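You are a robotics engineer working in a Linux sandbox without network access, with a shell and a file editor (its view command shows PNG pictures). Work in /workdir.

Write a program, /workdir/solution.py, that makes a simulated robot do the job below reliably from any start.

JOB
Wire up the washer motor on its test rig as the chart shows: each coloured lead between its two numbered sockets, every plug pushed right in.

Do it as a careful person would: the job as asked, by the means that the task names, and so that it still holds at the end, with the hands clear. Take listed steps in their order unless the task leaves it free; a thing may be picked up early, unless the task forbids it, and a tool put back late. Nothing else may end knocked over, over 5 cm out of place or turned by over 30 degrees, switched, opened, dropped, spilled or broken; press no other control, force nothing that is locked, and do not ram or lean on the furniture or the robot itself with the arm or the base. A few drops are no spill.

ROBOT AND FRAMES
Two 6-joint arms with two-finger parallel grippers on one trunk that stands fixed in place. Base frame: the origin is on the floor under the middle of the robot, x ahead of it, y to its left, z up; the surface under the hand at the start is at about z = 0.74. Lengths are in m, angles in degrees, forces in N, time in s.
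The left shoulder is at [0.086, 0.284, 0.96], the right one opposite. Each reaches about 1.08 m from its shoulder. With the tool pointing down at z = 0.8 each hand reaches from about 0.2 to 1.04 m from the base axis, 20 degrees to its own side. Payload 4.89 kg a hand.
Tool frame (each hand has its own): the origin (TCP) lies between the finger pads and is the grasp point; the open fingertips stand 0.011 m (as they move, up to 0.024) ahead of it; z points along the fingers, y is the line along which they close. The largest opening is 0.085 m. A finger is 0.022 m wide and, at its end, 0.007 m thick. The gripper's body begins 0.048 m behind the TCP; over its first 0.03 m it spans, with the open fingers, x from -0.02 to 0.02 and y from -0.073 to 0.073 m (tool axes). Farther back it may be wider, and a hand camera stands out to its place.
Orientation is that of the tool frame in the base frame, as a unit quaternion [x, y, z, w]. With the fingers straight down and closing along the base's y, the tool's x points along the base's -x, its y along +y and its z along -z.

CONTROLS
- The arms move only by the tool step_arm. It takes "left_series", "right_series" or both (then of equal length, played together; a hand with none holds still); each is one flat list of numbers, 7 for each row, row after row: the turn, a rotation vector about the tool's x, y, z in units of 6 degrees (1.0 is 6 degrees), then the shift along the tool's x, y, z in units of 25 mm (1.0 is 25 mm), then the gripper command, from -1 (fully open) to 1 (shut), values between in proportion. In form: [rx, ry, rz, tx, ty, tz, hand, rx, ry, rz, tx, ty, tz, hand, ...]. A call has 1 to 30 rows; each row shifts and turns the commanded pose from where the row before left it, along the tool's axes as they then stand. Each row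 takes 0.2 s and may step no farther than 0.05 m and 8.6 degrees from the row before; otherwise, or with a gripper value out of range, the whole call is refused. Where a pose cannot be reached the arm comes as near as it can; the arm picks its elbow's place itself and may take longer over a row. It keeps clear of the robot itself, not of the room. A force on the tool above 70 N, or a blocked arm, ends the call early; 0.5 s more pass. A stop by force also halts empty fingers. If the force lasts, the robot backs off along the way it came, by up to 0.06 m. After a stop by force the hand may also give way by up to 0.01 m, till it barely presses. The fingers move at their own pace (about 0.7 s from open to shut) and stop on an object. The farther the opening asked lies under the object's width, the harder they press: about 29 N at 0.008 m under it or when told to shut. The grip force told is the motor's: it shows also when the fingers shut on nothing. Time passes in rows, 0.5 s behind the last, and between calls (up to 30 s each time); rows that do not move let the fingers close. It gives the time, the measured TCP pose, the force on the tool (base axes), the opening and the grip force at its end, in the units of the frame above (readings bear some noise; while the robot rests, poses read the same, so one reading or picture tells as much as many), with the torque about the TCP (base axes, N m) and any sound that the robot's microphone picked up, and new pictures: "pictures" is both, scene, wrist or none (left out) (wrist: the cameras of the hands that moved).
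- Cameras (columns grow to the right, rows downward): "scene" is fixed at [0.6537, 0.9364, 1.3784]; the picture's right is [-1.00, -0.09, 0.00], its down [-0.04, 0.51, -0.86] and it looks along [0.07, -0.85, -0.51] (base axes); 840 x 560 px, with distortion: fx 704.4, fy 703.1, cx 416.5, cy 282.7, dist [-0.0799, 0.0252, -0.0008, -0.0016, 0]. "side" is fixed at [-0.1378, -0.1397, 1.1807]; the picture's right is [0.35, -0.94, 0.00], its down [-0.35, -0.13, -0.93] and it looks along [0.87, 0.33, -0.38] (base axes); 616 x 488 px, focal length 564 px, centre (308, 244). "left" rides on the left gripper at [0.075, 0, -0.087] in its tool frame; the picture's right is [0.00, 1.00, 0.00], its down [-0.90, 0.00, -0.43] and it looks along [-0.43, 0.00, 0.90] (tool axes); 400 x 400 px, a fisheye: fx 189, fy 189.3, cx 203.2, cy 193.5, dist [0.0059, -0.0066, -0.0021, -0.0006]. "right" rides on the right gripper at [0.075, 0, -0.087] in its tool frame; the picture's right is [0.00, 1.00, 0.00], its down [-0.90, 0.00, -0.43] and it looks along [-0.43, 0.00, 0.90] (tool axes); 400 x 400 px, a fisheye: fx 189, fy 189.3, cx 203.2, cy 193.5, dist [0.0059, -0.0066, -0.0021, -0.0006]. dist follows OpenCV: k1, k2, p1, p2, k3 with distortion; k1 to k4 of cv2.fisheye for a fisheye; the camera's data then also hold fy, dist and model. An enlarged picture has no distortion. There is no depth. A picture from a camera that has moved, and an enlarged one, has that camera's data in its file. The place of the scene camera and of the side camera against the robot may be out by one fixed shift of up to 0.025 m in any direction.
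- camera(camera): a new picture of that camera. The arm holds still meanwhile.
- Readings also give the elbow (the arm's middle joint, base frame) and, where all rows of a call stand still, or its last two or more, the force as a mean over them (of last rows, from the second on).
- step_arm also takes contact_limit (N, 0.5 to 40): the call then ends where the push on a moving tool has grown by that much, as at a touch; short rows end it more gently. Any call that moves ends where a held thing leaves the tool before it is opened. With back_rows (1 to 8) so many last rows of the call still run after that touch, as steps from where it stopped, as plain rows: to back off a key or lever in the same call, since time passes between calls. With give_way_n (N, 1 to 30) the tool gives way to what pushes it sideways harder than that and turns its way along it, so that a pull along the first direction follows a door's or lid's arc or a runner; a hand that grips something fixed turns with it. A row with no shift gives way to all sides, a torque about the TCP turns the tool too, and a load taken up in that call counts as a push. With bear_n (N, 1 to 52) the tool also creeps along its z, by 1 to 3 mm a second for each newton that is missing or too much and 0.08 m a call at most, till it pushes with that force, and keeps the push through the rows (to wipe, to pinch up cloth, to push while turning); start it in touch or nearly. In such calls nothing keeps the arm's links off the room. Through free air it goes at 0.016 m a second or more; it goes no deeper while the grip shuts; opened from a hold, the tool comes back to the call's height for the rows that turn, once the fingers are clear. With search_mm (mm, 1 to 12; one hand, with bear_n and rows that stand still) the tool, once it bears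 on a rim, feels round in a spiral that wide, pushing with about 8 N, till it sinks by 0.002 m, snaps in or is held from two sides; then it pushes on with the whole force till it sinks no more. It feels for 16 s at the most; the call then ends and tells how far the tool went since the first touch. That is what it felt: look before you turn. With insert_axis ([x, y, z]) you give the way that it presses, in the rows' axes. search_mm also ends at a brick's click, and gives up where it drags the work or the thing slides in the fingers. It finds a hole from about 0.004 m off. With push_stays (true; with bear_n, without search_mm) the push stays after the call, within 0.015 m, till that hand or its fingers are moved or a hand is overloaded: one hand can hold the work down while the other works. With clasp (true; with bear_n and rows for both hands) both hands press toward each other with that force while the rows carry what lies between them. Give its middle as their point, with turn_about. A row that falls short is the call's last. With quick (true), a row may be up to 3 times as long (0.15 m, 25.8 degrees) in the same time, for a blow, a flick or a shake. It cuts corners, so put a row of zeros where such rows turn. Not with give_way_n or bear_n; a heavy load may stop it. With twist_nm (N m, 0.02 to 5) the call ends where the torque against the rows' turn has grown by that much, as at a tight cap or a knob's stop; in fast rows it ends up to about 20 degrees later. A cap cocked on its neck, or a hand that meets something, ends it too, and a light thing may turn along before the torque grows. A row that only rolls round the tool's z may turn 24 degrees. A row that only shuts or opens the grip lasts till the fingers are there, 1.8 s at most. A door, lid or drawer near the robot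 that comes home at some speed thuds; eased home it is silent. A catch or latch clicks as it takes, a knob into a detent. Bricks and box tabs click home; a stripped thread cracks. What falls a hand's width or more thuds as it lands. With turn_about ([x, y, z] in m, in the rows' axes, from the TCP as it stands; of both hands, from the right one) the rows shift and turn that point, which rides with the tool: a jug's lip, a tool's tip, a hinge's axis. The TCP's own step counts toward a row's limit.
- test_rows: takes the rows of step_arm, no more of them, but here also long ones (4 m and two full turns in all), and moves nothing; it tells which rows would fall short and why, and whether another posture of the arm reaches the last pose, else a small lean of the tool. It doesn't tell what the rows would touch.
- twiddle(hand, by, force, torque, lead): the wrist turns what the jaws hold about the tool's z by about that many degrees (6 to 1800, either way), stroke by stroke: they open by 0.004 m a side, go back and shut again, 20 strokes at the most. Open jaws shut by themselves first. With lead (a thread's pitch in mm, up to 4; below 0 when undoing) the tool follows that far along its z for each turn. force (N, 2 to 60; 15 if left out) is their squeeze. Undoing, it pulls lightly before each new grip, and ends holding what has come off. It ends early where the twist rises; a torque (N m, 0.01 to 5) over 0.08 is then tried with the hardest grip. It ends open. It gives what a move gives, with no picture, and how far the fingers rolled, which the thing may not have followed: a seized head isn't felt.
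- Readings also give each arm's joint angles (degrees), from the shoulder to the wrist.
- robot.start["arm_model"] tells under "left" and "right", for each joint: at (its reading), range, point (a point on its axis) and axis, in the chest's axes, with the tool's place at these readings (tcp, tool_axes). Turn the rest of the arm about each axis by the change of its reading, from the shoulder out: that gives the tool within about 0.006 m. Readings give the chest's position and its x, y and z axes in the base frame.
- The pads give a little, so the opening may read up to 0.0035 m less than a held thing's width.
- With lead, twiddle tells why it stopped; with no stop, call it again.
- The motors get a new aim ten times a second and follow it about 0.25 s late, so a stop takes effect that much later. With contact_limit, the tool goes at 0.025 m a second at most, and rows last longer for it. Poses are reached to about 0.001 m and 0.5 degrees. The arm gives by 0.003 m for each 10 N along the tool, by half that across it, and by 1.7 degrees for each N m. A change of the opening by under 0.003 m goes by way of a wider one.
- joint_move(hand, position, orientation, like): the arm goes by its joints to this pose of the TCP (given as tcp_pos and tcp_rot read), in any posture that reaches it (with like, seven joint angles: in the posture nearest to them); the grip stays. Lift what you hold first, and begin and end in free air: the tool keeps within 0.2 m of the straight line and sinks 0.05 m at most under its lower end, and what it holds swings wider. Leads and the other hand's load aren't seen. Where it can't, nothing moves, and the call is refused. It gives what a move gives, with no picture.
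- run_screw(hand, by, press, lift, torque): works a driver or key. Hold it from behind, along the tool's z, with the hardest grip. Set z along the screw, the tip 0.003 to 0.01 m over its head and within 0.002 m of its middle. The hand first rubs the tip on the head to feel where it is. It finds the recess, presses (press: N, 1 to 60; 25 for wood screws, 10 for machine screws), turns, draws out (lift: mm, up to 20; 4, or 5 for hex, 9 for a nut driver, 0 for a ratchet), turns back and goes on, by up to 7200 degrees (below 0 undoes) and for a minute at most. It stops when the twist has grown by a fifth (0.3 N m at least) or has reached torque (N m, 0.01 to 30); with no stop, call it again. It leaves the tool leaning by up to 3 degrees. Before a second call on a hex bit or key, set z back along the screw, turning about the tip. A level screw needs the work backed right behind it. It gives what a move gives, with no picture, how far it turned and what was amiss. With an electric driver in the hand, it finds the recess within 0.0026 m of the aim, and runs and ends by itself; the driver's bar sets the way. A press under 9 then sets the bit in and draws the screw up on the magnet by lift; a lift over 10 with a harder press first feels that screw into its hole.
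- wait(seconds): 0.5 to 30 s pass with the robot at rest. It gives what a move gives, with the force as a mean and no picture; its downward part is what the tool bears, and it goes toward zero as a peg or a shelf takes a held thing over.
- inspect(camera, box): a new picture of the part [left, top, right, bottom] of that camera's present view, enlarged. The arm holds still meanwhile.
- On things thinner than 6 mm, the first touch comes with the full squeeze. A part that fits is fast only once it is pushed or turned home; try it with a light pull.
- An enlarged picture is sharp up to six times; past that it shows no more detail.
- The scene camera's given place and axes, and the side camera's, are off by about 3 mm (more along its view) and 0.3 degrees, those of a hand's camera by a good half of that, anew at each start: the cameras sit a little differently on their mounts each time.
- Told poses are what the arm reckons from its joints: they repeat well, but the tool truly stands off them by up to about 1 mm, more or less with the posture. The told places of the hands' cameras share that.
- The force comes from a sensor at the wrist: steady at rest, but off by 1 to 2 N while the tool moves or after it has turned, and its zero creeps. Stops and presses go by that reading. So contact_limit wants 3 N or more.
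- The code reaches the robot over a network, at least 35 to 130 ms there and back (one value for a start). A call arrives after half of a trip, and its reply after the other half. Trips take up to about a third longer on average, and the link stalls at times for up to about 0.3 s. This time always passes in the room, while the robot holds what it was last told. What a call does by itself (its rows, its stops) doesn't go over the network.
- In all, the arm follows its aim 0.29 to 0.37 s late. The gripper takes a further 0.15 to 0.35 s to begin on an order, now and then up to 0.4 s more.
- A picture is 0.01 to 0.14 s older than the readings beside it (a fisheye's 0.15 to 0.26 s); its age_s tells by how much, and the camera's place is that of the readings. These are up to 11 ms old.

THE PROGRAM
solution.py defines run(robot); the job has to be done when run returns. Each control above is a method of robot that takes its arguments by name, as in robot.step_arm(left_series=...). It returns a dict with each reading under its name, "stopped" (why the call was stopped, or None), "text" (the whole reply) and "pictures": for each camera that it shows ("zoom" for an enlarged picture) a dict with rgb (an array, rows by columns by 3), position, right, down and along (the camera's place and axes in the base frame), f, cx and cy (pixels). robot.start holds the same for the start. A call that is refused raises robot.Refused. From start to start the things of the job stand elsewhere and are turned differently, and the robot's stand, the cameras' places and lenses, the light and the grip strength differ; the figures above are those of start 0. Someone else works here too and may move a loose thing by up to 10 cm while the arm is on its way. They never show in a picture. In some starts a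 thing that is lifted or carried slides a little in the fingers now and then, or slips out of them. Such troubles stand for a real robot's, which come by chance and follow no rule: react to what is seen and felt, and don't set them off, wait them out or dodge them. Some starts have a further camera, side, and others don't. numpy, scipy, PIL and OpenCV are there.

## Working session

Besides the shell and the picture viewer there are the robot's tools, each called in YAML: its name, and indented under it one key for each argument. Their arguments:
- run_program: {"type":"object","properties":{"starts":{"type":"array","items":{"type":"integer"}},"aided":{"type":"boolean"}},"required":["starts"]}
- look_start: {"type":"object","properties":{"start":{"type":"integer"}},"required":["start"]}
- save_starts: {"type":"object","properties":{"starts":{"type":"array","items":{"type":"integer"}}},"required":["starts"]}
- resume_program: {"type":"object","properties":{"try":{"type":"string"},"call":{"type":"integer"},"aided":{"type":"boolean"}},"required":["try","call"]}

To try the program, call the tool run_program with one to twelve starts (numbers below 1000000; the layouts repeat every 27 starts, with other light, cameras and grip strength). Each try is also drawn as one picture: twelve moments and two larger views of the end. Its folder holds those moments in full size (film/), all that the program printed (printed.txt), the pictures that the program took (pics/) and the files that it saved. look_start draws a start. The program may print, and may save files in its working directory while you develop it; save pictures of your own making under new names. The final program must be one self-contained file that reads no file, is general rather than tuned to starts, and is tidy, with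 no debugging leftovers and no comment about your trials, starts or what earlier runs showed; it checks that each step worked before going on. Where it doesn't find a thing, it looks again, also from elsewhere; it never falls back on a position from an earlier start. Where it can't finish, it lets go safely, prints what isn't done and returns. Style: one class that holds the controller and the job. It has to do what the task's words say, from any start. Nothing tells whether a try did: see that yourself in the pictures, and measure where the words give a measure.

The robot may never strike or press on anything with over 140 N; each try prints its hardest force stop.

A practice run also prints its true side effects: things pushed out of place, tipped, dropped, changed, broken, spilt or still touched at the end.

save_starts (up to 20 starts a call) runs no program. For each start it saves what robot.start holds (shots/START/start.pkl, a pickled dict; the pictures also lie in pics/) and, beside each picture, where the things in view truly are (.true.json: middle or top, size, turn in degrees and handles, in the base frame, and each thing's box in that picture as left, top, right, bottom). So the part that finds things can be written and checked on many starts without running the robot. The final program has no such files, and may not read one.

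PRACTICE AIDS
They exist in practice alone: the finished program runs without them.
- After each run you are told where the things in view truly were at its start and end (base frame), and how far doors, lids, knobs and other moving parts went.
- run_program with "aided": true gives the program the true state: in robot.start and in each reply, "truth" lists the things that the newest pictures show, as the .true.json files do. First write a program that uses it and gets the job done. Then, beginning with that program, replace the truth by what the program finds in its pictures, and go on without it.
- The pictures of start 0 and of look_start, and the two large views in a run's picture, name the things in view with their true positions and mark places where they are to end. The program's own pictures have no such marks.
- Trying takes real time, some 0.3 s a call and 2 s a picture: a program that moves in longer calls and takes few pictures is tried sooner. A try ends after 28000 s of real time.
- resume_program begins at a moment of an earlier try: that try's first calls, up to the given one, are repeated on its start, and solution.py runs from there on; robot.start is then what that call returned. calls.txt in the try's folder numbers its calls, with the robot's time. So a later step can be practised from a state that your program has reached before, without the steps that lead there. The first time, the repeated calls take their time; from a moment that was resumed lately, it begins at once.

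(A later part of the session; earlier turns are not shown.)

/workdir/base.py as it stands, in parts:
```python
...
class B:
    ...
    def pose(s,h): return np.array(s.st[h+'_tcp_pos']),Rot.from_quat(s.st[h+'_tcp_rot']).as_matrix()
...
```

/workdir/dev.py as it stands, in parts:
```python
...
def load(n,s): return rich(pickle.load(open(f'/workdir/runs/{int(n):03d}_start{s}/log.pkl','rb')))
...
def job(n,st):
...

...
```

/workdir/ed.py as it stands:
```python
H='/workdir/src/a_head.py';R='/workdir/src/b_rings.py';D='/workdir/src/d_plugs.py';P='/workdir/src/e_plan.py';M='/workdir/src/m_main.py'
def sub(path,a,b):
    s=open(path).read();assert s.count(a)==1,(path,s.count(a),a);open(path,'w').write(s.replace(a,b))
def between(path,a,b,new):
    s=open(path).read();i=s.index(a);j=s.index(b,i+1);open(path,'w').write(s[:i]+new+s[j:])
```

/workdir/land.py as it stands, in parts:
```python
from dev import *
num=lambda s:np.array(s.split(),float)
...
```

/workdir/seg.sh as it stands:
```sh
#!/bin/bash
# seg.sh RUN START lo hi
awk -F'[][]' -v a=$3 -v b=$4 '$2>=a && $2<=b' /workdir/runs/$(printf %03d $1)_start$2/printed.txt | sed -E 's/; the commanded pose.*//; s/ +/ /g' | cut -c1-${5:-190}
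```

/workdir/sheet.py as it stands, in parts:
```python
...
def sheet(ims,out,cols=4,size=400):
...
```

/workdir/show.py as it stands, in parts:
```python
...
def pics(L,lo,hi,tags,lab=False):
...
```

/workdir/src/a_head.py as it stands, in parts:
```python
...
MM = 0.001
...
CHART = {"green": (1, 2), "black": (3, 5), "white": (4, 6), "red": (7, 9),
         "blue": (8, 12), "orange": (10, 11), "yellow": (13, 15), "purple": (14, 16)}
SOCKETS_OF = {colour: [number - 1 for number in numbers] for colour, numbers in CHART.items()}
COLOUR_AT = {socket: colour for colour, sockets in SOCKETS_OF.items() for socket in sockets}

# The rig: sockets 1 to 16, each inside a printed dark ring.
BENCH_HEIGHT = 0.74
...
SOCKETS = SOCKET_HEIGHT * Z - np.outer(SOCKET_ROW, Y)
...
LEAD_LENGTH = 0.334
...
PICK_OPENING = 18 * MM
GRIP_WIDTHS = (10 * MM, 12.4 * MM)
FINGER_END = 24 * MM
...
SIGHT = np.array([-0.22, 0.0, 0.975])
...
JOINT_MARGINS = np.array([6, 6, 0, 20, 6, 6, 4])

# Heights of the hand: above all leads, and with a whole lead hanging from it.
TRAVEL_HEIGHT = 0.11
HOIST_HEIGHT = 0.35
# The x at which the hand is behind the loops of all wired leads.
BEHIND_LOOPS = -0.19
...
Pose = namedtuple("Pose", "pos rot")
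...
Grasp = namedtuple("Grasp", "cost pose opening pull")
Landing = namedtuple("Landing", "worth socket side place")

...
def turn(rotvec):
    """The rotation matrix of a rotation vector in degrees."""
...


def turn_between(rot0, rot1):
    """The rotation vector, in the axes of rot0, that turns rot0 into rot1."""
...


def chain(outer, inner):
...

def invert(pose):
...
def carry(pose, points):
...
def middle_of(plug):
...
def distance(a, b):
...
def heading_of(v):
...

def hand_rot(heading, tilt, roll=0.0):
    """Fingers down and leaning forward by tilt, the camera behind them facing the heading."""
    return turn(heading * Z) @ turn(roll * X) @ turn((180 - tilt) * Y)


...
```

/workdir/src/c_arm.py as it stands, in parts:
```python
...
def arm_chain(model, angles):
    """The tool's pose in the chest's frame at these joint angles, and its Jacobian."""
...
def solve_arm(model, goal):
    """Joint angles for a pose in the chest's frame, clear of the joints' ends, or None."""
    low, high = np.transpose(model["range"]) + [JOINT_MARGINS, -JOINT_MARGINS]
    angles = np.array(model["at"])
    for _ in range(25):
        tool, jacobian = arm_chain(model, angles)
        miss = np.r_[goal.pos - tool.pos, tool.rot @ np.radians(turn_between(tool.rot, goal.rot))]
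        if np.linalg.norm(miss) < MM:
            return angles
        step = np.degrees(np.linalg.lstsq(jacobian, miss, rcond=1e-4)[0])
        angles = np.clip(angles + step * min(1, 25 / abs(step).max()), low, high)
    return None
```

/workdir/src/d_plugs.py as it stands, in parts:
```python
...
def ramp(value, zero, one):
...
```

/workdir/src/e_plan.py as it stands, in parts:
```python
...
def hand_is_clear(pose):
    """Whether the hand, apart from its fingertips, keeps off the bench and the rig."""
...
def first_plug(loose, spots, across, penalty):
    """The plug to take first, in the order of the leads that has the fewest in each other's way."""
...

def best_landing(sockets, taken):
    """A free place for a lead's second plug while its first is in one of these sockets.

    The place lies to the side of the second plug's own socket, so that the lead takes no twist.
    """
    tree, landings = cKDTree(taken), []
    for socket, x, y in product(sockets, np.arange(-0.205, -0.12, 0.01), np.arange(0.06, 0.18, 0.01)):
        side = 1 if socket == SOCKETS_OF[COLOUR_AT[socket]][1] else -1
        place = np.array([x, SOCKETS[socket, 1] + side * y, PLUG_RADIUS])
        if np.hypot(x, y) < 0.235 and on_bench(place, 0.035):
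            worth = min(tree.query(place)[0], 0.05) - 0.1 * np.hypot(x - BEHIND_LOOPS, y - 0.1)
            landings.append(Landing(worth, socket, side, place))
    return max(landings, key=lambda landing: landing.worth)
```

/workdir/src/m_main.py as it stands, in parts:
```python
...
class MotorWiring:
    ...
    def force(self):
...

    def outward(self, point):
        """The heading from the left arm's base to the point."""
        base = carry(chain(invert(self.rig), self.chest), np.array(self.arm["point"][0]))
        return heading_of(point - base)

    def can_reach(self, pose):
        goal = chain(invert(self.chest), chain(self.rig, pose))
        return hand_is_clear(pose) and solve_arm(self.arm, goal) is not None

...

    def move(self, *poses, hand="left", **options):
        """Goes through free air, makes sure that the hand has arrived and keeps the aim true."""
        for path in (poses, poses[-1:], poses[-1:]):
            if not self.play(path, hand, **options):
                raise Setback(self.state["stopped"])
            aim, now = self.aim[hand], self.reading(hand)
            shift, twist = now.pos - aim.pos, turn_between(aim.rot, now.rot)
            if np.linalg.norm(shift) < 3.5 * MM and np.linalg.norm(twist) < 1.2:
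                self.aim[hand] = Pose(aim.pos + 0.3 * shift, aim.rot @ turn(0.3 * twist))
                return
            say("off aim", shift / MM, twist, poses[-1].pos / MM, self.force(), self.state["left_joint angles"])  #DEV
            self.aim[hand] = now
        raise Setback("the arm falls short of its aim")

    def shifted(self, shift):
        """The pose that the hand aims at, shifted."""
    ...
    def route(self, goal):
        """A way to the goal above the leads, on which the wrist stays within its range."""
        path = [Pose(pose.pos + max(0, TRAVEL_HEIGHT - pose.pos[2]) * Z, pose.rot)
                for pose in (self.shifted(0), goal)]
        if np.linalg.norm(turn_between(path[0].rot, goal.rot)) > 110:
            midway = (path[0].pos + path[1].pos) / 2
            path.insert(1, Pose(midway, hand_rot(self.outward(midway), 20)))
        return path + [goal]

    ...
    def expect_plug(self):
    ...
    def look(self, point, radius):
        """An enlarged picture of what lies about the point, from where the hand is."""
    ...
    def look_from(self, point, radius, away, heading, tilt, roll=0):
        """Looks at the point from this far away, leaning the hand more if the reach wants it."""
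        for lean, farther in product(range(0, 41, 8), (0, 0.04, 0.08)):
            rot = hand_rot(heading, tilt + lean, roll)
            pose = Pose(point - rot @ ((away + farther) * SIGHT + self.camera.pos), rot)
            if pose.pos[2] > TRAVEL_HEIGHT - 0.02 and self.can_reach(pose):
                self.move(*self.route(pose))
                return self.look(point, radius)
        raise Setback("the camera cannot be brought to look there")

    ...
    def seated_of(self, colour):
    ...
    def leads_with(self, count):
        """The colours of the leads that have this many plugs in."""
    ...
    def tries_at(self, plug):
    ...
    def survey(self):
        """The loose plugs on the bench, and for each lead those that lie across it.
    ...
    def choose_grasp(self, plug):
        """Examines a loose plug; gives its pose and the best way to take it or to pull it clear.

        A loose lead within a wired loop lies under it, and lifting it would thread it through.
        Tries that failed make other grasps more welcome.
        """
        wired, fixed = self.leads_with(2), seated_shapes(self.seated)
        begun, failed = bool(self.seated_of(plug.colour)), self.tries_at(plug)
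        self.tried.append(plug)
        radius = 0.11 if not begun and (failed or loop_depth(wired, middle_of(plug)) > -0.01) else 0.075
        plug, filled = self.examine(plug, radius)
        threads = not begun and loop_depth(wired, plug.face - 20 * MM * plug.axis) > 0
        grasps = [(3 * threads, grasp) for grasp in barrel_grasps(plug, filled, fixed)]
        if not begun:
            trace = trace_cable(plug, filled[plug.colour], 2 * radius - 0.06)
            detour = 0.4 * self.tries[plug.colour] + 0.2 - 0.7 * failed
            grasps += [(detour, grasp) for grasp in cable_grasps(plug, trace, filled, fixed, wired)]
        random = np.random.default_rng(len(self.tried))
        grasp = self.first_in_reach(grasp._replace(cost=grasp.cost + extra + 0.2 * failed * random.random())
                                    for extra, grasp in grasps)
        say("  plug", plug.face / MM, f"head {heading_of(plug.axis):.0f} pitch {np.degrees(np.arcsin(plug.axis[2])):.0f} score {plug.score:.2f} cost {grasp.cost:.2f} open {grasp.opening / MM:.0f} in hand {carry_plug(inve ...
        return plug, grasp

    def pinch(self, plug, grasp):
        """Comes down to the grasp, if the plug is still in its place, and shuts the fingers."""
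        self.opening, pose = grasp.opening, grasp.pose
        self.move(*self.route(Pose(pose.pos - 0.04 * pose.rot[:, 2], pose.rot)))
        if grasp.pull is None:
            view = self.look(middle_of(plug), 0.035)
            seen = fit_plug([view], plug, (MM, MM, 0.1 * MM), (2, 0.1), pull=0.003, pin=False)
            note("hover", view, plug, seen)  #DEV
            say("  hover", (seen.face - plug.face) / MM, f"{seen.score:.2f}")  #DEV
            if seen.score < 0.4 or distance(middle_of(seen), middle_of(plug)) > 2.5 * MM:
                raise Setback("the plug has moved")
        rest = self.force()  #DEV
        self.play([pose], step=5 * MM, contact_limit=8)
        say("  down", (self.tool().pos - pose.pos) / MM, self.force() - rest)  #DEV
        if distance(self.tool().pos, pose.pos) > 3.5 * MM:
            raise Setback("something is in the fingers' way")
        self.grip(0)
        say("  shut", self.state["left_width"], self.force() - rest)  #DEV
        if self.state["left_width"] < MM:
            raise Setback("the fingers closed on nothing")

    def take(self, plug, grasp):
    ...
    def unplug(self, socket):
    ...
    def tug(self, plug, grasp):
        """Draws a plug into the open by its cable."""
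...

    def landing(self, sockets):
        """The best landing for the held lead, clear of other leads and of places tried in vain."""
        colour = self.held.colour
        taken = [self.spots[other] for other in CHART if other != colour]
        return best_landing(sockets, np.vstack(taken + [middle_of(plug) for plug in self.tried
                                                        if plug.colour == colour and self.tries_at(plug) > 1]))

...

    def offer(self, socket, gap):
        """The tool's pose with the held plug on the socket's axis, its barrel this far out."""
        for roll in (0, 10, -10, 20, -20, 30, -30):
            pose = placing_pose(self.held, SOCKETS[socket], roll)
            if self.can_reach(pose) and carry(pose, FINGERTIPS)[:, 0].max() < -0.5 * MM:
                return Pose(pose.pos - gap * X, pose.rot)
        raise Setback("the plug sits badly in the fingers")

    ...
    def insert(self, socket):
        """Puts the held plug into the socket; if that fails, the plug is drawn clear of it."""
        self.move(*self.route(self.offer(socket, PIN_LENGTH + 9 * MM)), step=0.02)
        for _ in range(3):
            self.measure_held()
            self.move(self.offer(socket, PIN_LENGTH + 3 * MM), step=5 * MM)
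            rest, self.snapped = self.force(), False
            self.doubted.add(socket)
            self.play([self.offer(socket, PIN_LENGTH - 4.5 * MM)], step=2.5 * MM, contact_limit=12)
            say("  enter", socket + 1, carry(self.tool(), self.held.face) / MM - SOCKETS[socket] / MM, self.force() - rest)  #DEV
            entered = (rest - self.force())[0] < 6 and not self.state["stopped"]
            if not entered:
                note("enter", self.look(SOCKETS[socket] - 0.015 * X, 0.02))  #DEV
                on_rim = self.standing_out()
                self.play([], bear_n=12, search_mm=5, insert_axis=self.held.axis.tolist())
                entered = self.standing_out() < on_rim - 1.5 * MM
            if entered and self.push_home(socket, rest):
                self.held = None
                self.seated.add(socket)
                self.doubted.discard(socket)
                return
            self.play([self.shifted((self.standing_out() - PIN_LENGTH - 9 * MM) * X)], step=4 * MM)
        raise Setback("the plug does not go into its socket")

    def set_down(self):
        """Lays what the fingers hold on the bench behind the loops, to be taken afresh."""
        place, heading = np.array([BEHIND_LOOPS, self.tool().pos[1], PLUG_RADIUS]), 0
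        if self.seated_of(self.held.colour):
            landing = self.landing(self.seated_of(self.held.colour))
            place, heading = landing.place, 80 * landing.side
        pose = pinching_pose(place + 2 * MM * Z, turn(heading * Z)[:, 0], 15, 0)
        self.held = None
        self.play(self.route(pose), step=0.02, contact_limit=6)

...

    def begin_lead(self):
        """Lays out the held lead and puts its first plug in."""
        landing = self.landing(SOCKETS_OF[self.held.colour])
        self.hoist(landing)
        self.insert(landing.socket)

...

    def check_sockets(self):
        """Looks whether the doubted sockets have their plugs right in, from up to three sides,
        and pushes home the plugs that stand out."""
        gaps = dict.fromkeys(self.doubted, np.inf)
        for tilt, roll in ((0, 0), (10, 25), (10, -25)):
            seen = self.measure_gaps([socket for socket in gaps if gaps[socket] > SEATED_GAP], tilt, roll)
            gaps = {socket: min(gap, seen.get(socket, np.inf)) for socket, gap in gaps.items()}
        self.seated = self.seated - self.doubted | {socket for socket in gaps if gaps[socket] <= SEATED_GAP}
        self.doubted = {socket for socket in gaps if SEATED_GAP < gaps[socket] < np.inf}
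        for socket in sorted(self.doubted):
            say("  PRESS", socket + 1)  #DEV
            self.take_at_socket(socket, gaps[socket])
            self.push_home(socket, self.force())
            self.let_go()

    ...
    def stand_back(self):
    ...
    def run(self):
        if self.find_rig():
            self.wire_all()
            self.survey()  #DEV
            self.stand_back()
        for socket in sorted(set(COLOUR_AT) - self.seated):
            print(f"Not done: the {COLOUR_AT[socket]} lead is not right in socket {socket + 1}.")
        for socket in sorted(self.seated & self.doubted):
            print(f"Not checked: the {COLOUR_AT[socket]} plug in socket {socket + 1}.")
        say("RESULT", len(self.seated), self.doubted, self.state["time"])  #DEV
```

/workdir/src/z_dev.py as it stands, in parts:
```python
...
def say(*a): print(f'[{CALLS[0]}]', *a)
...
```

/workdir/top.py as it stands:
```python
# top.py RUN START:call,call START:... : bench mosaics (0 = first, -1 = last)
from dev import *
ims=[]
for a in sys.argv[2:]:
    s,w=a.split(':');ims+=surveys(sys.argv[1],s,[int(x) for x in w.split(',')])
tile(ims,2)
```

View /workdir/v/s.png

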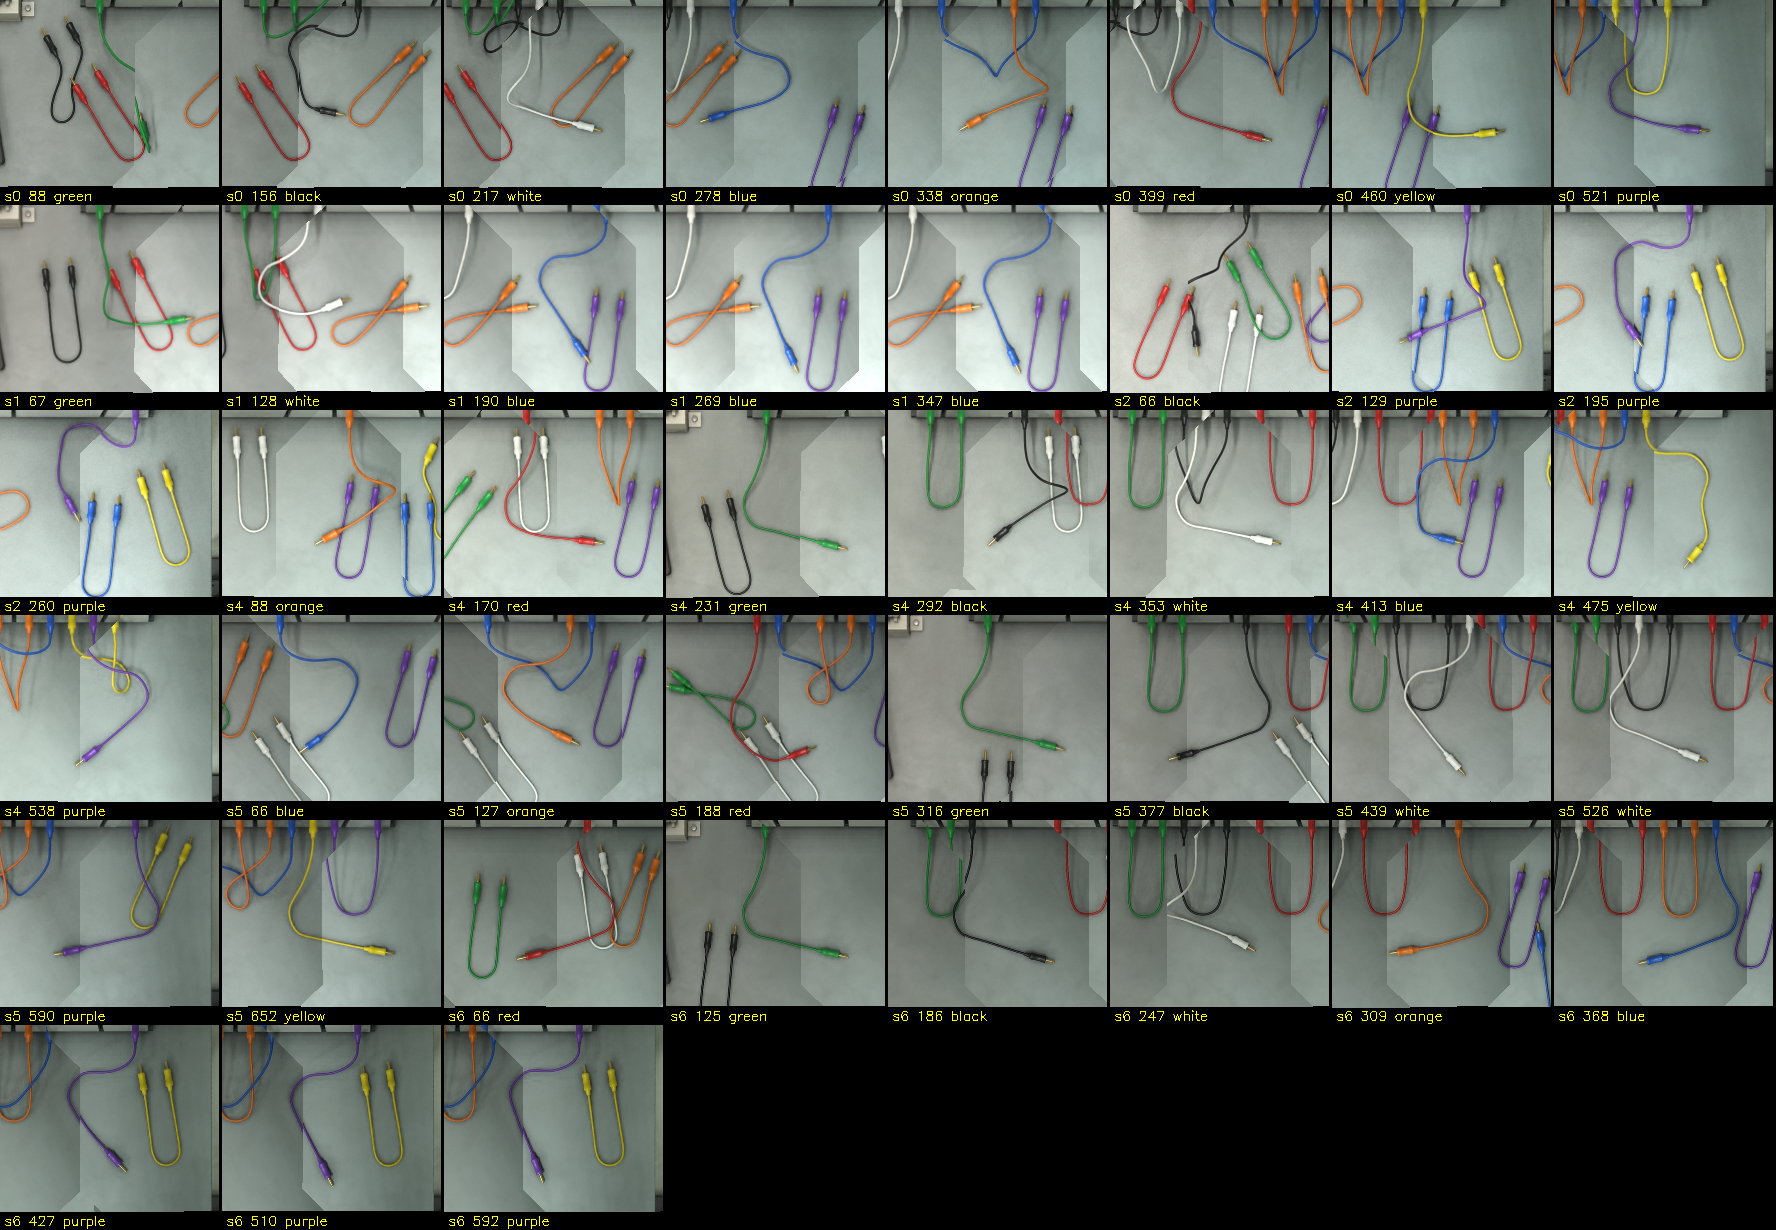

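```bash
cd /workdir && cat > t6.py <<'E'
from dev import *
num=lambda s:np.array(s.split(),float)
res={True:[],False:[]}
for s in (0,1,2,4,5,6,7,8):
    L=load(11,s);SV={e[1]:e[3] for e in L if e[0]=='survey'}
    steps=re.split(r'(?=\[\d+\] STEP)',open(f'runs/011_start{s}/printed.txt').read())[1:]
    for a,b in zip(steps,steps[1:]):
        h=re.search(r'hoist \[(.*?)\] (\d+)',a);pa=re.search(r'plug \[(.*?)\] head (\S+)',a)
        if not(h and pa and 'push' in a): continue
        sa=int(h.group(2))-1;c=COLOUR_AT[sa];side=1 if sa==SOCKETS_OF[c][1] else -1
        ca,cb=(int(re.match(r'\[(\d+)',t).group(1)) for t in (a,b))
        if ca not in SV or cb not in SV: continue
        face=num(pa.group(1))*MM;ax=turn(float(pa.group(2))*Z)[:,0]
        tw=[p for p in SV[ca] if p.colour==c and distance(p.face,face)>.009]
        if not tw: continue
        tw=max(tw,key=lambda p:p.score)
        on_left=(face-tw.face)@np.cross(Z,ax+tw.axis)>0
        q=max([p for p in SV[cb] if p.colour==c],key=lambda p:p.score)
        res[bool(on_left==(side<0))].append(f'{s}{c[:3]}:{side*heading_of(q.axis)%360:.0f}')
print('matching',*res[True]);print('crossed',*res[False])
J,L=job(11,2)
pt=np.array([-.2,-.46,.005])
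for tilt,roll in ((-10, 0), (3, -25), (28, 0), (3, 25),(3,15)):
    rot=hand_rot(J.outward(pt),tilt,roll);pose=Pose(pt-rot@(.28*SIGHT+J.camera.pos),rot)
    print(tilt,roll,carry(J.rig,pose.pos),hand_is_clear(pose),solve_arm(J.arm,chain(invert(J.chest),chain(J.rig,pose))))
print(J.arm['at'])
E
python3 t6.py; ./seg.sh 11 7 210 268 170; ./seg.sh 11 0 88 118 150; ./seg.sh 11 5 556 580 150
```

```text
matching 0red:105 0yel:83 0pur:98 1whi:67 2bla:187 4red:98 4gre:105 4whi:105 5red:67 5gre:105 5bla:105 5pur:105 5yel:98 6red:105 6gre:105 6bla:105 6ora:98 6blu:105 7bla:98 7red:105 7pur:98 8gre:98 8bla:112 8whi:98 8ora:105 8pur:105
crossed 0gre:345 0bla:255 0whi:105 0blu:255 0ora:120 1gre:83 1blu:218 2pur:112 4ora:120 4bla:128 4blu:255 4yel:218 4pur:232 5blu:232 5ora:240 5whi:225 6whi:120 6pur:225 7gre:210 7ora:112 7whi:120 7blu:98 7yel:225 8red:120 8blu:128 8yel:120
-10 0 [0.4802 0.092  0.9254] True [ 24.49    15.9217   0.     102.7379 108.9269  92.2998 -13.1784]
3 -25 [0.4956 0.1799 0.9138] True [  2.0635  10.009    0.     114.7692 112.052   68.1032 -37.6058]
28 0 [0.3848 0.1662 0.9147] True None
3 25 [0.3989 0.0556 0.913 ] True [ 43.4889  11.9432   0.     116.7291 129.3525 115.1562   4.8061]
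3 15 [0.4176 0.0797 0.9243] True [ 35.1853   7.5407   0.     118.4367 129.796  104.8147  -3.5718]
[-27.84, -5.41, 0.0, 100.13, 94.7, 89.97, -27.81]
[210] STEP orange 1 [-149.9 -327.7 5.5] score 0.77 loose 11+5 t 411.1
[218] plug [-149.4 -328.1 6. ] head 114 pitch -9 score 0.98 cost 0.00 open 18 in hand [-14.5 0. 25.7] tilt 6 
[220] hover [-0.1 0. 0.1] 1.00
[221] down [ 0.1 -0.1 0.2] [-0.4 0.6 3.9]
[222] shut 0.0126 [0.2 1.1 6.1]
[222] SETBACK the fingers do not hold the plug by its barrel
[232] STEP orange 1 [-149.1 -328.8 5.5] score 0.81 loose 11+5 t 449.4
[240] plug [-148.9 -328.3 5.9] head 114 pitch -11 score 0.98 cost 0.12 open 18 in hand [-14.5 -0. 25.7] tilt 4 
[242] hover [-0.1 -0. 0.1] 1.00
[243] down [-0.8 0.6 -0.3] [ 0.1 -0.1 -0.5]
[244] shut 0.0126 [-0.1 -0. -0.4]
[244] SETBACK the fingers do not hold the plug by its barrel
[254] STEP orange 1 [-147.3 -327.3 5.5] score 0.85 loose 11+5 t 487.7
[262] plug [-148. -328.1 6.1] head 115 pitch -9 score 0.98 cost 0.15 open 18 in hand [-14.5 0. 25.7] tilt 6 
[264] hover [-0.1 -0.1 0.1] 1.00
[265] down [-0.2 0.1 0. ] [ 0.2 -0.8 0.4]
[266] shut 0.0118 [-0.1 -0.7 0.8]
[268] held [-0.5 -0.1 -0.1] [-0. -1.2 1.4] 0.95 w 0.0118
[88] STEP green 1 [-186.3 -69.6 5.5] score 0.93 loose 15+1 t 159.9
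[96] plug [-185.2 -69.5 5.5] head 12 pitch -1 score 0.95 cost 2.00 open 18 in hand [-14.5 -0. 25.7] tilt 14 
[98] hover [-0.1 0.7 -0. ] 0.72
[99] down [-0.1 0.2 -0.3] [ 0. -0.4 0.3]
[100] shut 0.0115 [-0.1 0.3 -0.4]
[102] held [ 2.2 -0.6 4.2] [-0.3 0.5 5.9] 0.68 w 0.0115
[104] text: stopped in row 5 (left hand): the force on the tool changed by as much as was asked
[104] enter 2 [-18.5 -0.3 -0.3] [-1.5 0.2 0.6]
[106] text: the left tool went since the first touch: [-0.0036, -0.0034, -0.0025]
[108] held [ 1.8 0.6 -3.5] [ -3.8 -0.7 -19.6] 0.53 w 0.0115
[109] off aim [-2.2 -3.6 -4. ] [-0.1 -0.5 0.2] [-48.4 -46. 53.4] [-2.6 1.6 -0.2] [-2.1, 56.5, 0.0, 69.4, 147.1, 68.9, -43.3]
[111] enter 2 [-11.4 0.2 0.4] [-1.8 -0. 1.3]
[112] push [-1.9 0.3 0.4] [-19.2 -2.4 4.8] True
[556] order 0.00
[556] STEP purple 0 [ -59. -490.9 5.5] score 1.00 loose 4+12 t 1089.7
[564] plug [ -58.1 -491.1 5.6] head -15 pitch -0 score 1.00 cost 0.00 open 18 in hand [-14.5 0. 25.7] tilt 15 
[566] hover [-0.1 0.1 -0.1] 1.00
[567] down [ 0. 0.1 -0.6] [-0.8 -0.4 -0.2]
[568] shut 0.0112 [-1.1 -0.1 0.2]
[568] hoist [-195. -450. 5.5] 16 50
[573] held [0.7 0. 0.1] [-0. -0.3 1.3] 0.88 w 0.0116
[575] enter 16 [-13.5 -0. -0.9] [-6.3 0.9 1.4]
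[577] text: the left tool went since the first touch: [0.0099, -0.0103, 0.0011] | stopped in row 3 (left hand): it sank and bears again, or is held fr
[578] push [0.7 0. 0.2] [-12. 1.4 2.2] True
[579] push [ 0.7 -0. 0.2] [-18.3 1. 2.9] True
```

```bash
cd /workdir && cat > multi.py <<'E'
# multi.py RUN cols size START:lo-hi:tags[:index] ...
from show import *
ims=[]
for a in sys.argv[4:]:
    s,r,t,*k=a.split(':');lo,hi=(r.split('-')*2)[:2]
    P=[(f's{s} {n}',i) for n,i in pics(load(sys.argv[1],s),int(lo),int(hi),t)]
    ims+=[P[int(j)] for j in k[0].split(',')] if k else P
sheet(ims,'v/s.png',int(sys.argv[2]),int(sys.argv[3]))
E
python3 multi.py 11 4 340 7:218:examine:0 7:242:hover 7:445:examine:0 7:447:hover 0:96:examine:0 0:102-108:'held|enter' 5:224:examine:0 5:247:examine:0 5:270:examine:0 5:293:examine:0; ./seg.sh 11 7 437 495 150 | grep -E 'plug|shut|down'; ./seg.sh 11 5 285 305 150
```

```text
[445] plug [-198.4 -332.7 6. ] head 98 pitch -3 score 0.99 cost 0.00 open 18 in hand [-14.5 0. 25.7] tilt 12 
[448] down [-0.7 -0.2 0.7] [0.1 0.4 3.4]
[449] shut 0.0126 [-0. 0.6 3.7]
[449] SETBACK the fingers do not hold the plug by its barrel
[467] plug [-202.6 -332.9 6.1] head 108 pitch -2 score 0.98 cost 0.02 open 18 in hand [-14.5 0. 25.7] tilt 13 
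[470] down [ 0.5 -0.7 0.1] [ 0.1 -0.4 1.1]
[471] shut 0.0126 [-0.4 0.2 2.6]
[471] SETBACK the fingers do not hold the plug by its barrel
[489] plug [-202.6 -332.8 5.5] head 110 pitch -2 score 0.97 cost 0.14 open 18 in hand [-14.5 0. 25.7] tilt 13 
[492] down [-0. 0.2 0.6] [ 0.1 -0.3 -0.5]
[493] shut 0.0118 [ 0.1 -0.2 -0.2]
[285] order 0.07
[285] STEP green 0 [-115.9 -170.1 5.5] score 0.79 loose 10+6 t 558.8
[293] plug [-118.2 -170. 14.9] head 64 pitch 5 score 0.90 cost 0.54 open 18 in hand [-17.4 -0. 26.5] tilt 20 
[295] hover [-0.6 0.2 -0.2] 0.90
[296] down [-0.1 0.2 0. ] [1.6 0.3 1.3]
[297] shut 0.0116 [1.6 0.5 1. ]
[297] hoist [-195. -100. 5.5] 1 50
[302] held [ 2.2 -0.1 0.6] [-0.4 -0.6 -6.4] 0.84 w 0.0116
[304] enter 1 [-12.6 0.1 0.5] [-2. -2.2 1.4]
[305] push [-2.4 0.1 0.8] [-22.2 -6.4 3.7] True
```

View /workdir/v/s.png

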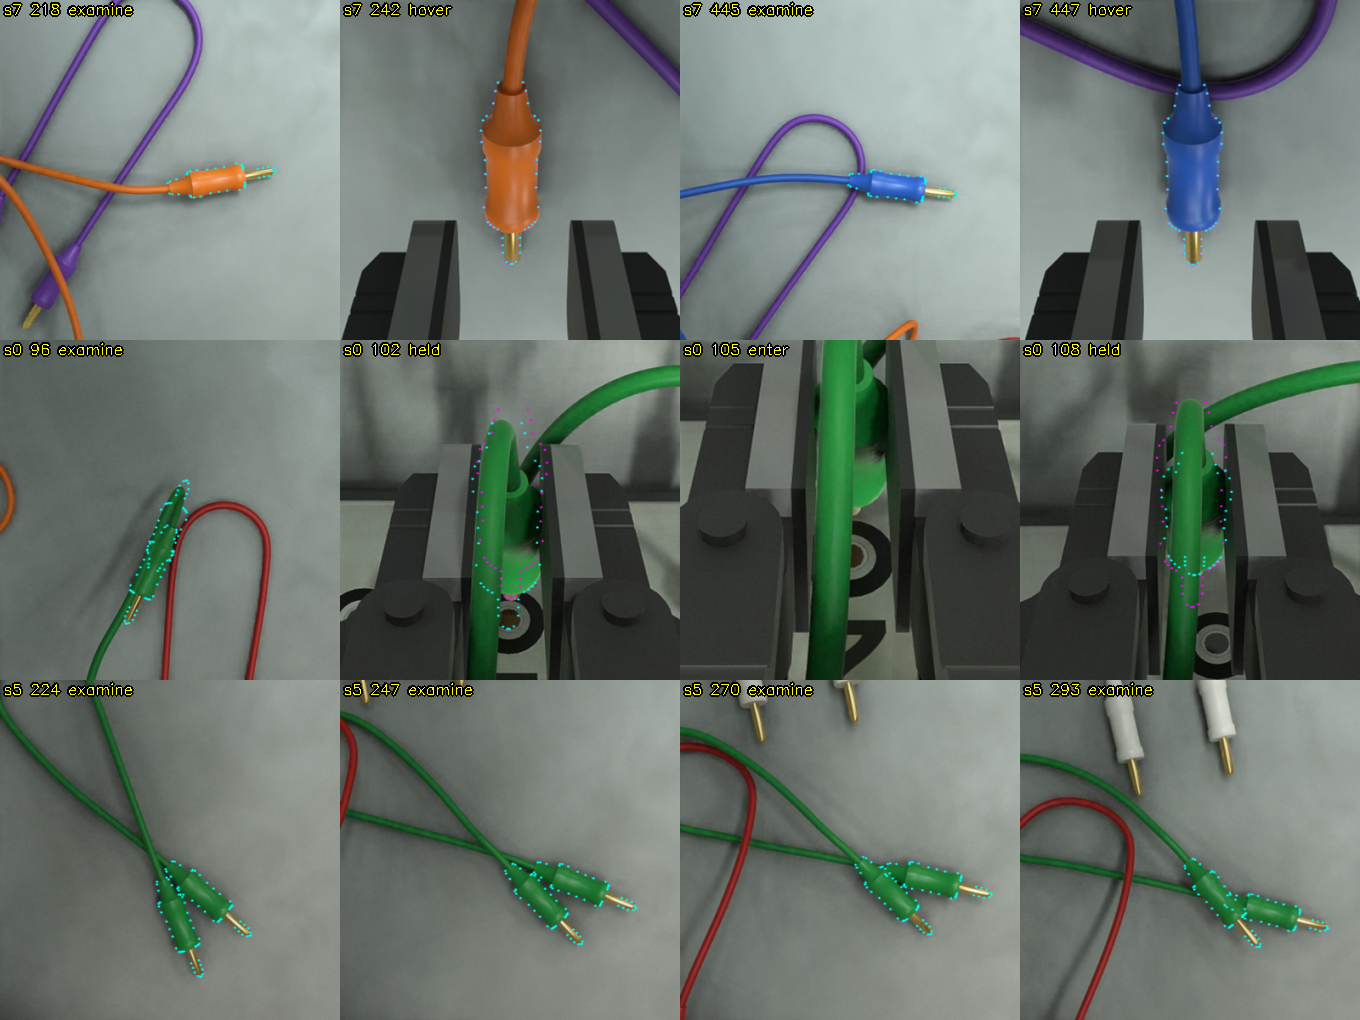

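```bash
cd /workdir && for s in 0 4 5 7 8; do grep ' gap ' runs/011_start$s/printed.txt | tail -18 | awk '{printf "%s:%s/%s ",$3,$4,$5}'; echo; done; ./seg.sh 11 1 238 262 120 | grep -v gap; python3 - <<'E'
from ed import *
A='/workdir/src/c_arm.py'
between(A,'    low, high =','    return None','''    low, high = np.transpose(model["range"]) + [JOINT_MARGINS, -JOINT_MARGINS]
    angles = np.array(model["at"])
    for _ in range(30):
        tool, jacobian = arm_chain(model, angles)
        miss = np.r_[goal.pos - tool.pos, tool.rot @ np.radians(turn_between(tool.rot, goal.rot))]
        if np.linalg.norm(miss) < MM:
            return angles if low[-1] < wrap(angles[-1]) < high[-1] else None
        step = np.degrees(np.linalg.lstsq(jacobian, miss, rcond=1e-4)[0])
        angles += step * min(1, 25 / abs(step).max())
        angles[:-1] = angles.clip(low, high)[:-1]
''')
sub(H,'def hand_rot(','''def wrap(angle):
    return (angle + 180) % 360 - 180


def hand_rot(''')
sub(H,'12.4 * MM','13 * MM')
between(M,'    def outward','    def can_reach','''    def outward(self, point):
        """The heading in which the left arm stretches out when its hand is over the point."""
        base = np.array(self.arm["point"][0])
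        aside = (base - self.arm["tcp"]) @ self.arm["axis"][1]
        way = point - carry(chain(invert(self.rig), self.chest), base)
        return heading_of(way) + np.degrees(np.arcsin(aside / max(np.hypot(*way[:2]), abs(aside))))

''')
sub(M,'''        if np.linalg.norm(turn_between(path[0].rot, goal.rot)) > 110:
            midway = (path[0].pos + path[1].pos) / 2
            path.insert(1, Pose(midway, hand_rot(self.outward(midway), 20)))
''','''        wrist = [wrap(heading_of(pose.rot[:, 1]) - 90 - self.outward(pose.pos)) for pose in path]
        if np.ptp(wrist) > 110:
            midway = (path[0].pos + path[1].pos) / 2
            path.insert(1, Pose(midway, hand_rot(self.outward(midway) + np.mean(wrist), 20)))
''')
sub(M,'def move(self, *poses, hand="left", **options):','def move(self, *poses, hand="left", leeway=0.0, **options):')
sub(M,'''            self.aim[hand] = now
        raise''','''            self.aim[hand] = now
            if np.linalg.norm(shift) < leeway:
                return
        raise''')
between(M,'        """Looks at the point from this far','                return self.look(point','''        """Looks at the point from this far away, or as nearly so as the arm's reach allows."""
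        for lean, farther in product((0, 8, -8, 16, -16, 24, -24, 32, 40), (0, 0.04, 0.08)):
            rot = hand_rot(heading, tilt + lean, roll * (1 - abs(lean) / 60))
            pose = Pose(point - rot @ ((away + farther) * SIGHT + self.camera.pos), rot)
            if pose.pos[2] > TRAVEL_HEIGHT - 0.02 and self.can_reach(pose):
                self.move(*self.route(pose), leeway=0.05)
''')
sub(M,'(rest - self.force())[0] < 6 and','(rest - self.force())[0] < 8 and')
sub(M,'''say("  shut", self.state["left_width"],''','''say("  shut", self.state["left_width"], self.state["left_grasp_force"],''')
between(P,'def best_landing','    tree, landings','''def fitting_socket(plug, loose, spots):
    """The socket that suits the way in which the plug's lead is bent; a lead keeps that bend."""
    pair = [plug] + [twin for twin in loose if twin.colour == plug.colour and twin is not plug]
    own = np.vstack([spots[plug.colour], plug.face])
    bend = own[np.argmin(sum(abs(distance(own, end.face) - 0.45 * LEAD_LENGTH) for end in pair))]
    aside = [(bend - end.face) @ np.cross(Z, end.axis) for end in pair] + [0]
    return SOCKETS_OF[plug.colour][int(aside[0] > aside[1])]


def best_landing(socket, taken):
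    """A free place for a lead's second plug while its first is in this socket.

    The place lies to the side of the second plug's own socket, so that the lead takes no twist.
    """
    side = np.sign(socket - PARTNER[socket])
''')
sub(P,'''    for socket, x, y in product(sockets, np.arange(-0.205, -0.12, 0.01), np.arange(0.06, 0.18, 0.01)):
        side = 1 if socket == SOCKETS_OF[COLOUR_AT[socket]][1] else -1
''','''    for x, y in product(np.arange(-0.205, -0.12, 0.01), np.arange(0.05, 0.18, 0.01)):
''')
sub(P,'Landing(worth, socket, side, place)','Landing(worth, side, place)')
sub(H,'"worth socket side place"','"worth side place"')
sub(H,'''for socket in sockets}
''','''for socket in sockets}
PARTNER = {socket: sum(SOCKETS_OF[colour]) - socket for socket, colour in COLOUR_AT.items()}
''')
between(M,'    def landing(','    def offer','''    def landing(self, socket):
        """The best landing for the socket's lead, clear of other leads and of places tried in vain."""
        colour = COLOUR_AT[socket]
        failed = [middle_of(plug) for plug in self.tried if plug.colour == colour and self.tries_at(plug) > 1]
        return best_landing(socket, np.vstack([self.spots[other] for other in CHART if other != colour] + failed))

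    def hoist(self, socket):
        """Lifts the whole lead by the plug for this socket and lays its other plug down in the open."""
        landing, rot = self.landing(socket), hand_rot(0, 40)
        top = Pose(np.array([BEHIND_LOOPS + 0.01, self.tool().pos[1], HOIST_HEIGHT]), rot)
        say("  hoist", landing.place / MM, socket + 1, f"{landing.worth / MM:.0f}")  #DEV
        self.move(*self.route(top), step=0.025, contact_limit=6)
        self.expect_plug()
        # The hanging plug touches down behind the hand, which then draws the cable sideways.
        over = landing.place * (X + Y) + 0.03 * X
        self.move(Pose(over + HOIST_HEIGHT * Z, rot), step=0.02)
        self.move(Pose(over + TOUCHDOWN_HEIGHT * Z, rot),
                  Pose(over - 0.1 * landing.side * Y + (TRAVEL_HEIGHT + 0.03) * Z, rot), step=0.02)

''')
sub(H,'''# Heights of the hand: above all leads, and with a whole lead hanging from it.
TRAVEL_HEIGHT = 0.11
''','''# Heights of the hand: above all leads, with a hanging lead just on the bench, and well off it.
TRAVEL_HEIGHT = 0.11
TOUCHDOWN_HEIGHT = 0.30
''')
sub(M,'self.landing(self.seated_of(self.held.colour))','self.landing(*self.seated_of(self.held.colour))')
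between(M,'    def begin_lead','    def check_sockets','''    def begin_lead(self, loose, across):
        """Takes up the next loose lead and puts its first plug in, or pulls that plug clear."""
        def penalty(plug):
            room = self.landing(fitting_socket(plug, loose, self.spots)).worth
            return 0.6 * self.tries_at(plug) + 0.3 * ramp(room, 0.035, 0.005)

        plug = first_plug(loose, self.spots, across, penalty)
        socket = fitting_socket(plug, loose, self.spots)
        say(f"STEP {plug.colour} 0", plug.face / MM, f"score {plug.score:.2f} loose {len(loose)}+{len(self.seated)} t {self.state['time']}")  #DEV
        plug, grasp = self.choose_grasp(plug)
        if grasp.pull is not None:
            self.tug(plug, grasp)
        else:
            self.take(plug, grasp)
            self.hoist(socket)
            self.insert(socket)

    def finish_lead(self, colour, loose):
        """Puts a lead's second plug in. If that cannot be had, the first is moved to the other
        socket instead, and the lead is laid out anew on the way."""
        socket = PARTNER[self.seated_of(colour)[0]]
        plug = next((plug for plug in loose if plug.colour == colour), None)
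        say(f"STEP {colour} 1", plug and plug.face / MM, plug and f"score {plug.score:.2f}", f"loose {len(loose)}+{len(self.seated)} t {self.state['time']}")  #DEV
        if plug and self.tries_at(plug) < 2 and self.tries[colour] < 4:
            self.take(*self.choose_grasp(plug))
        else:
            self.tries[colour] = 0
            self.unplug(PARTNER[socket])
            self.hoist(socket)
        self.insert(socket)

    def wire_next(self):
        """Works on the next plug; a lead that is begun is finished first."""
        loose, across = self.survey()
        if self.leads_with(1):
            self.finish_lead(self.leads_with(1)[0], loose)
        elif loose:
            self.begin_lead(loose, across)
        if not loose or len(self.seated) == len(SOCKETS):
            self.doubted = set(COLOUR_AT)

''')
sub(M,'''        self.tried.append(plug)
''','''        self.tried.append(plug)
        self.tries[plug.colour] += 1
''')
sub(M,'''                self.doubted.discard(socket)
                return
''','''                self.doubted.discard(socket)
                self.tries[COLOUR_AT[socket]] = 0
                return
''')
sub(M,'''            self.survey()  #DEV
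            self.stand_back()
''','''            self.stand_back()
            self.survey()  #DEV
''')
E
./build.py
```

```text
3:-1.6/0.73 1:-0.4/0.98 2:-0.2/0.94 3:2.2/0.76 4:0.4/1.01 5:-0.6/1.06 6:0.0/1.07 7:-0.2/0.97 8:-0.2/0.98 9:-0.4/0.97 10:-0.4/0.95 11:-0.4/0.96 12:-0.2/0.98 13:-0.4/0.94 14:-0.2/0.99 15:-0.8/0.93 16:-0.2/1.00 3:-1.2/0.92 
1:-0.4/1.00 2:-0.4/1.00 3:-0.6/1.01 4:0.2/1.01 5:-0.6/1.06 6:0.2/1.07 7:-0.4/0.97 8:-0.2/0.92 9:-0.6/0.95 10:-0.6/0.89 11:-0.6/0.92 12:-0.4/0.98 13:-0.6/0.93 14:-0.4/0.97 15:-0.6/0.97 16:-0.8/0.95 
6:1.2/0.22 6:1.2/0.22 1:-0.2/1.00 2:-0.4/1.00 3:-0.6/1.02 4:0.4/0.94 5:-0.4/1.06 6:0.4/1.07 7:-0.2/0.97 8:0.0/0.98 9:0.0/0.97 10:-0.4/0.91 11:-0.4/0.96 12:-0.2/0.98 13:-0.4/0.99 14:0.0/0.99 15:-0.2/0.95 16:-0.2/0.96 
1:-0.4/0.99 2:-0.4/0.99 3:-0.8/1.02 4:0.4/1.04 5:-0.4/1.05 6:0.2/1.07 7:-0.4/0.98 8:-0.4/0.98 9:-0.4/0.98 10:-0.4/0.95 11:-0.6/0.95 12:-0.4/0.98 13:-0.6/0.97 14:-0.4/0.99 15:-0.6/0.92 16:-0.4/0.99 
1:-0.4/1.00 2:-0.2/1.00 3:-1.0/0.96 4:-0.2/0.98 5:-0.8/1.01 6:0.2/1.07 7:0.0/0.98 8:0.0/0.99 9:-0.2/0.96 10:-0.2/0.94 11:-0.4/0.94 12:-0.2/0.98 13:-1.2/0.93 14:-0.4/0.99 15:-0.8/0.92 16:-0.4/0.99 
[238] STEP blue 1 None None loose 11+5 t 437.1
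[240] hover [0.1 0.3 0.2] 1.00
[241] down [ 0.5 1.1 -1.1] [-0.4 -0.1 -0.3]
[242] shut 0.0116 [ 0.8 -2.6 -0.6]
[243] text: heard: pop
[244] held [ 0.6 0. -0.2] [-0. 0. 0.9] 0.96 w 0.0116
[244] hoist [-205. -308. 5.5] 12 48
[249] held [ 0.7 0. -0.4] [-0. -0.1 0.1] 0.97 w 0.0116
[251] enter 12 [-11.7 0.1 -0.1] [ 0.8 -0.4 0.3]
[252] push [ 1.5 0. -0.3] [-6.4 -0.6 1. ] True
[253] push [ 1.4 -0. -0.3] [-11.6 -1.4 2.3] True
[254] push [ 1.5 -0. -0.4] [-16.5 -2.3 3.2] True
1181 lines
```

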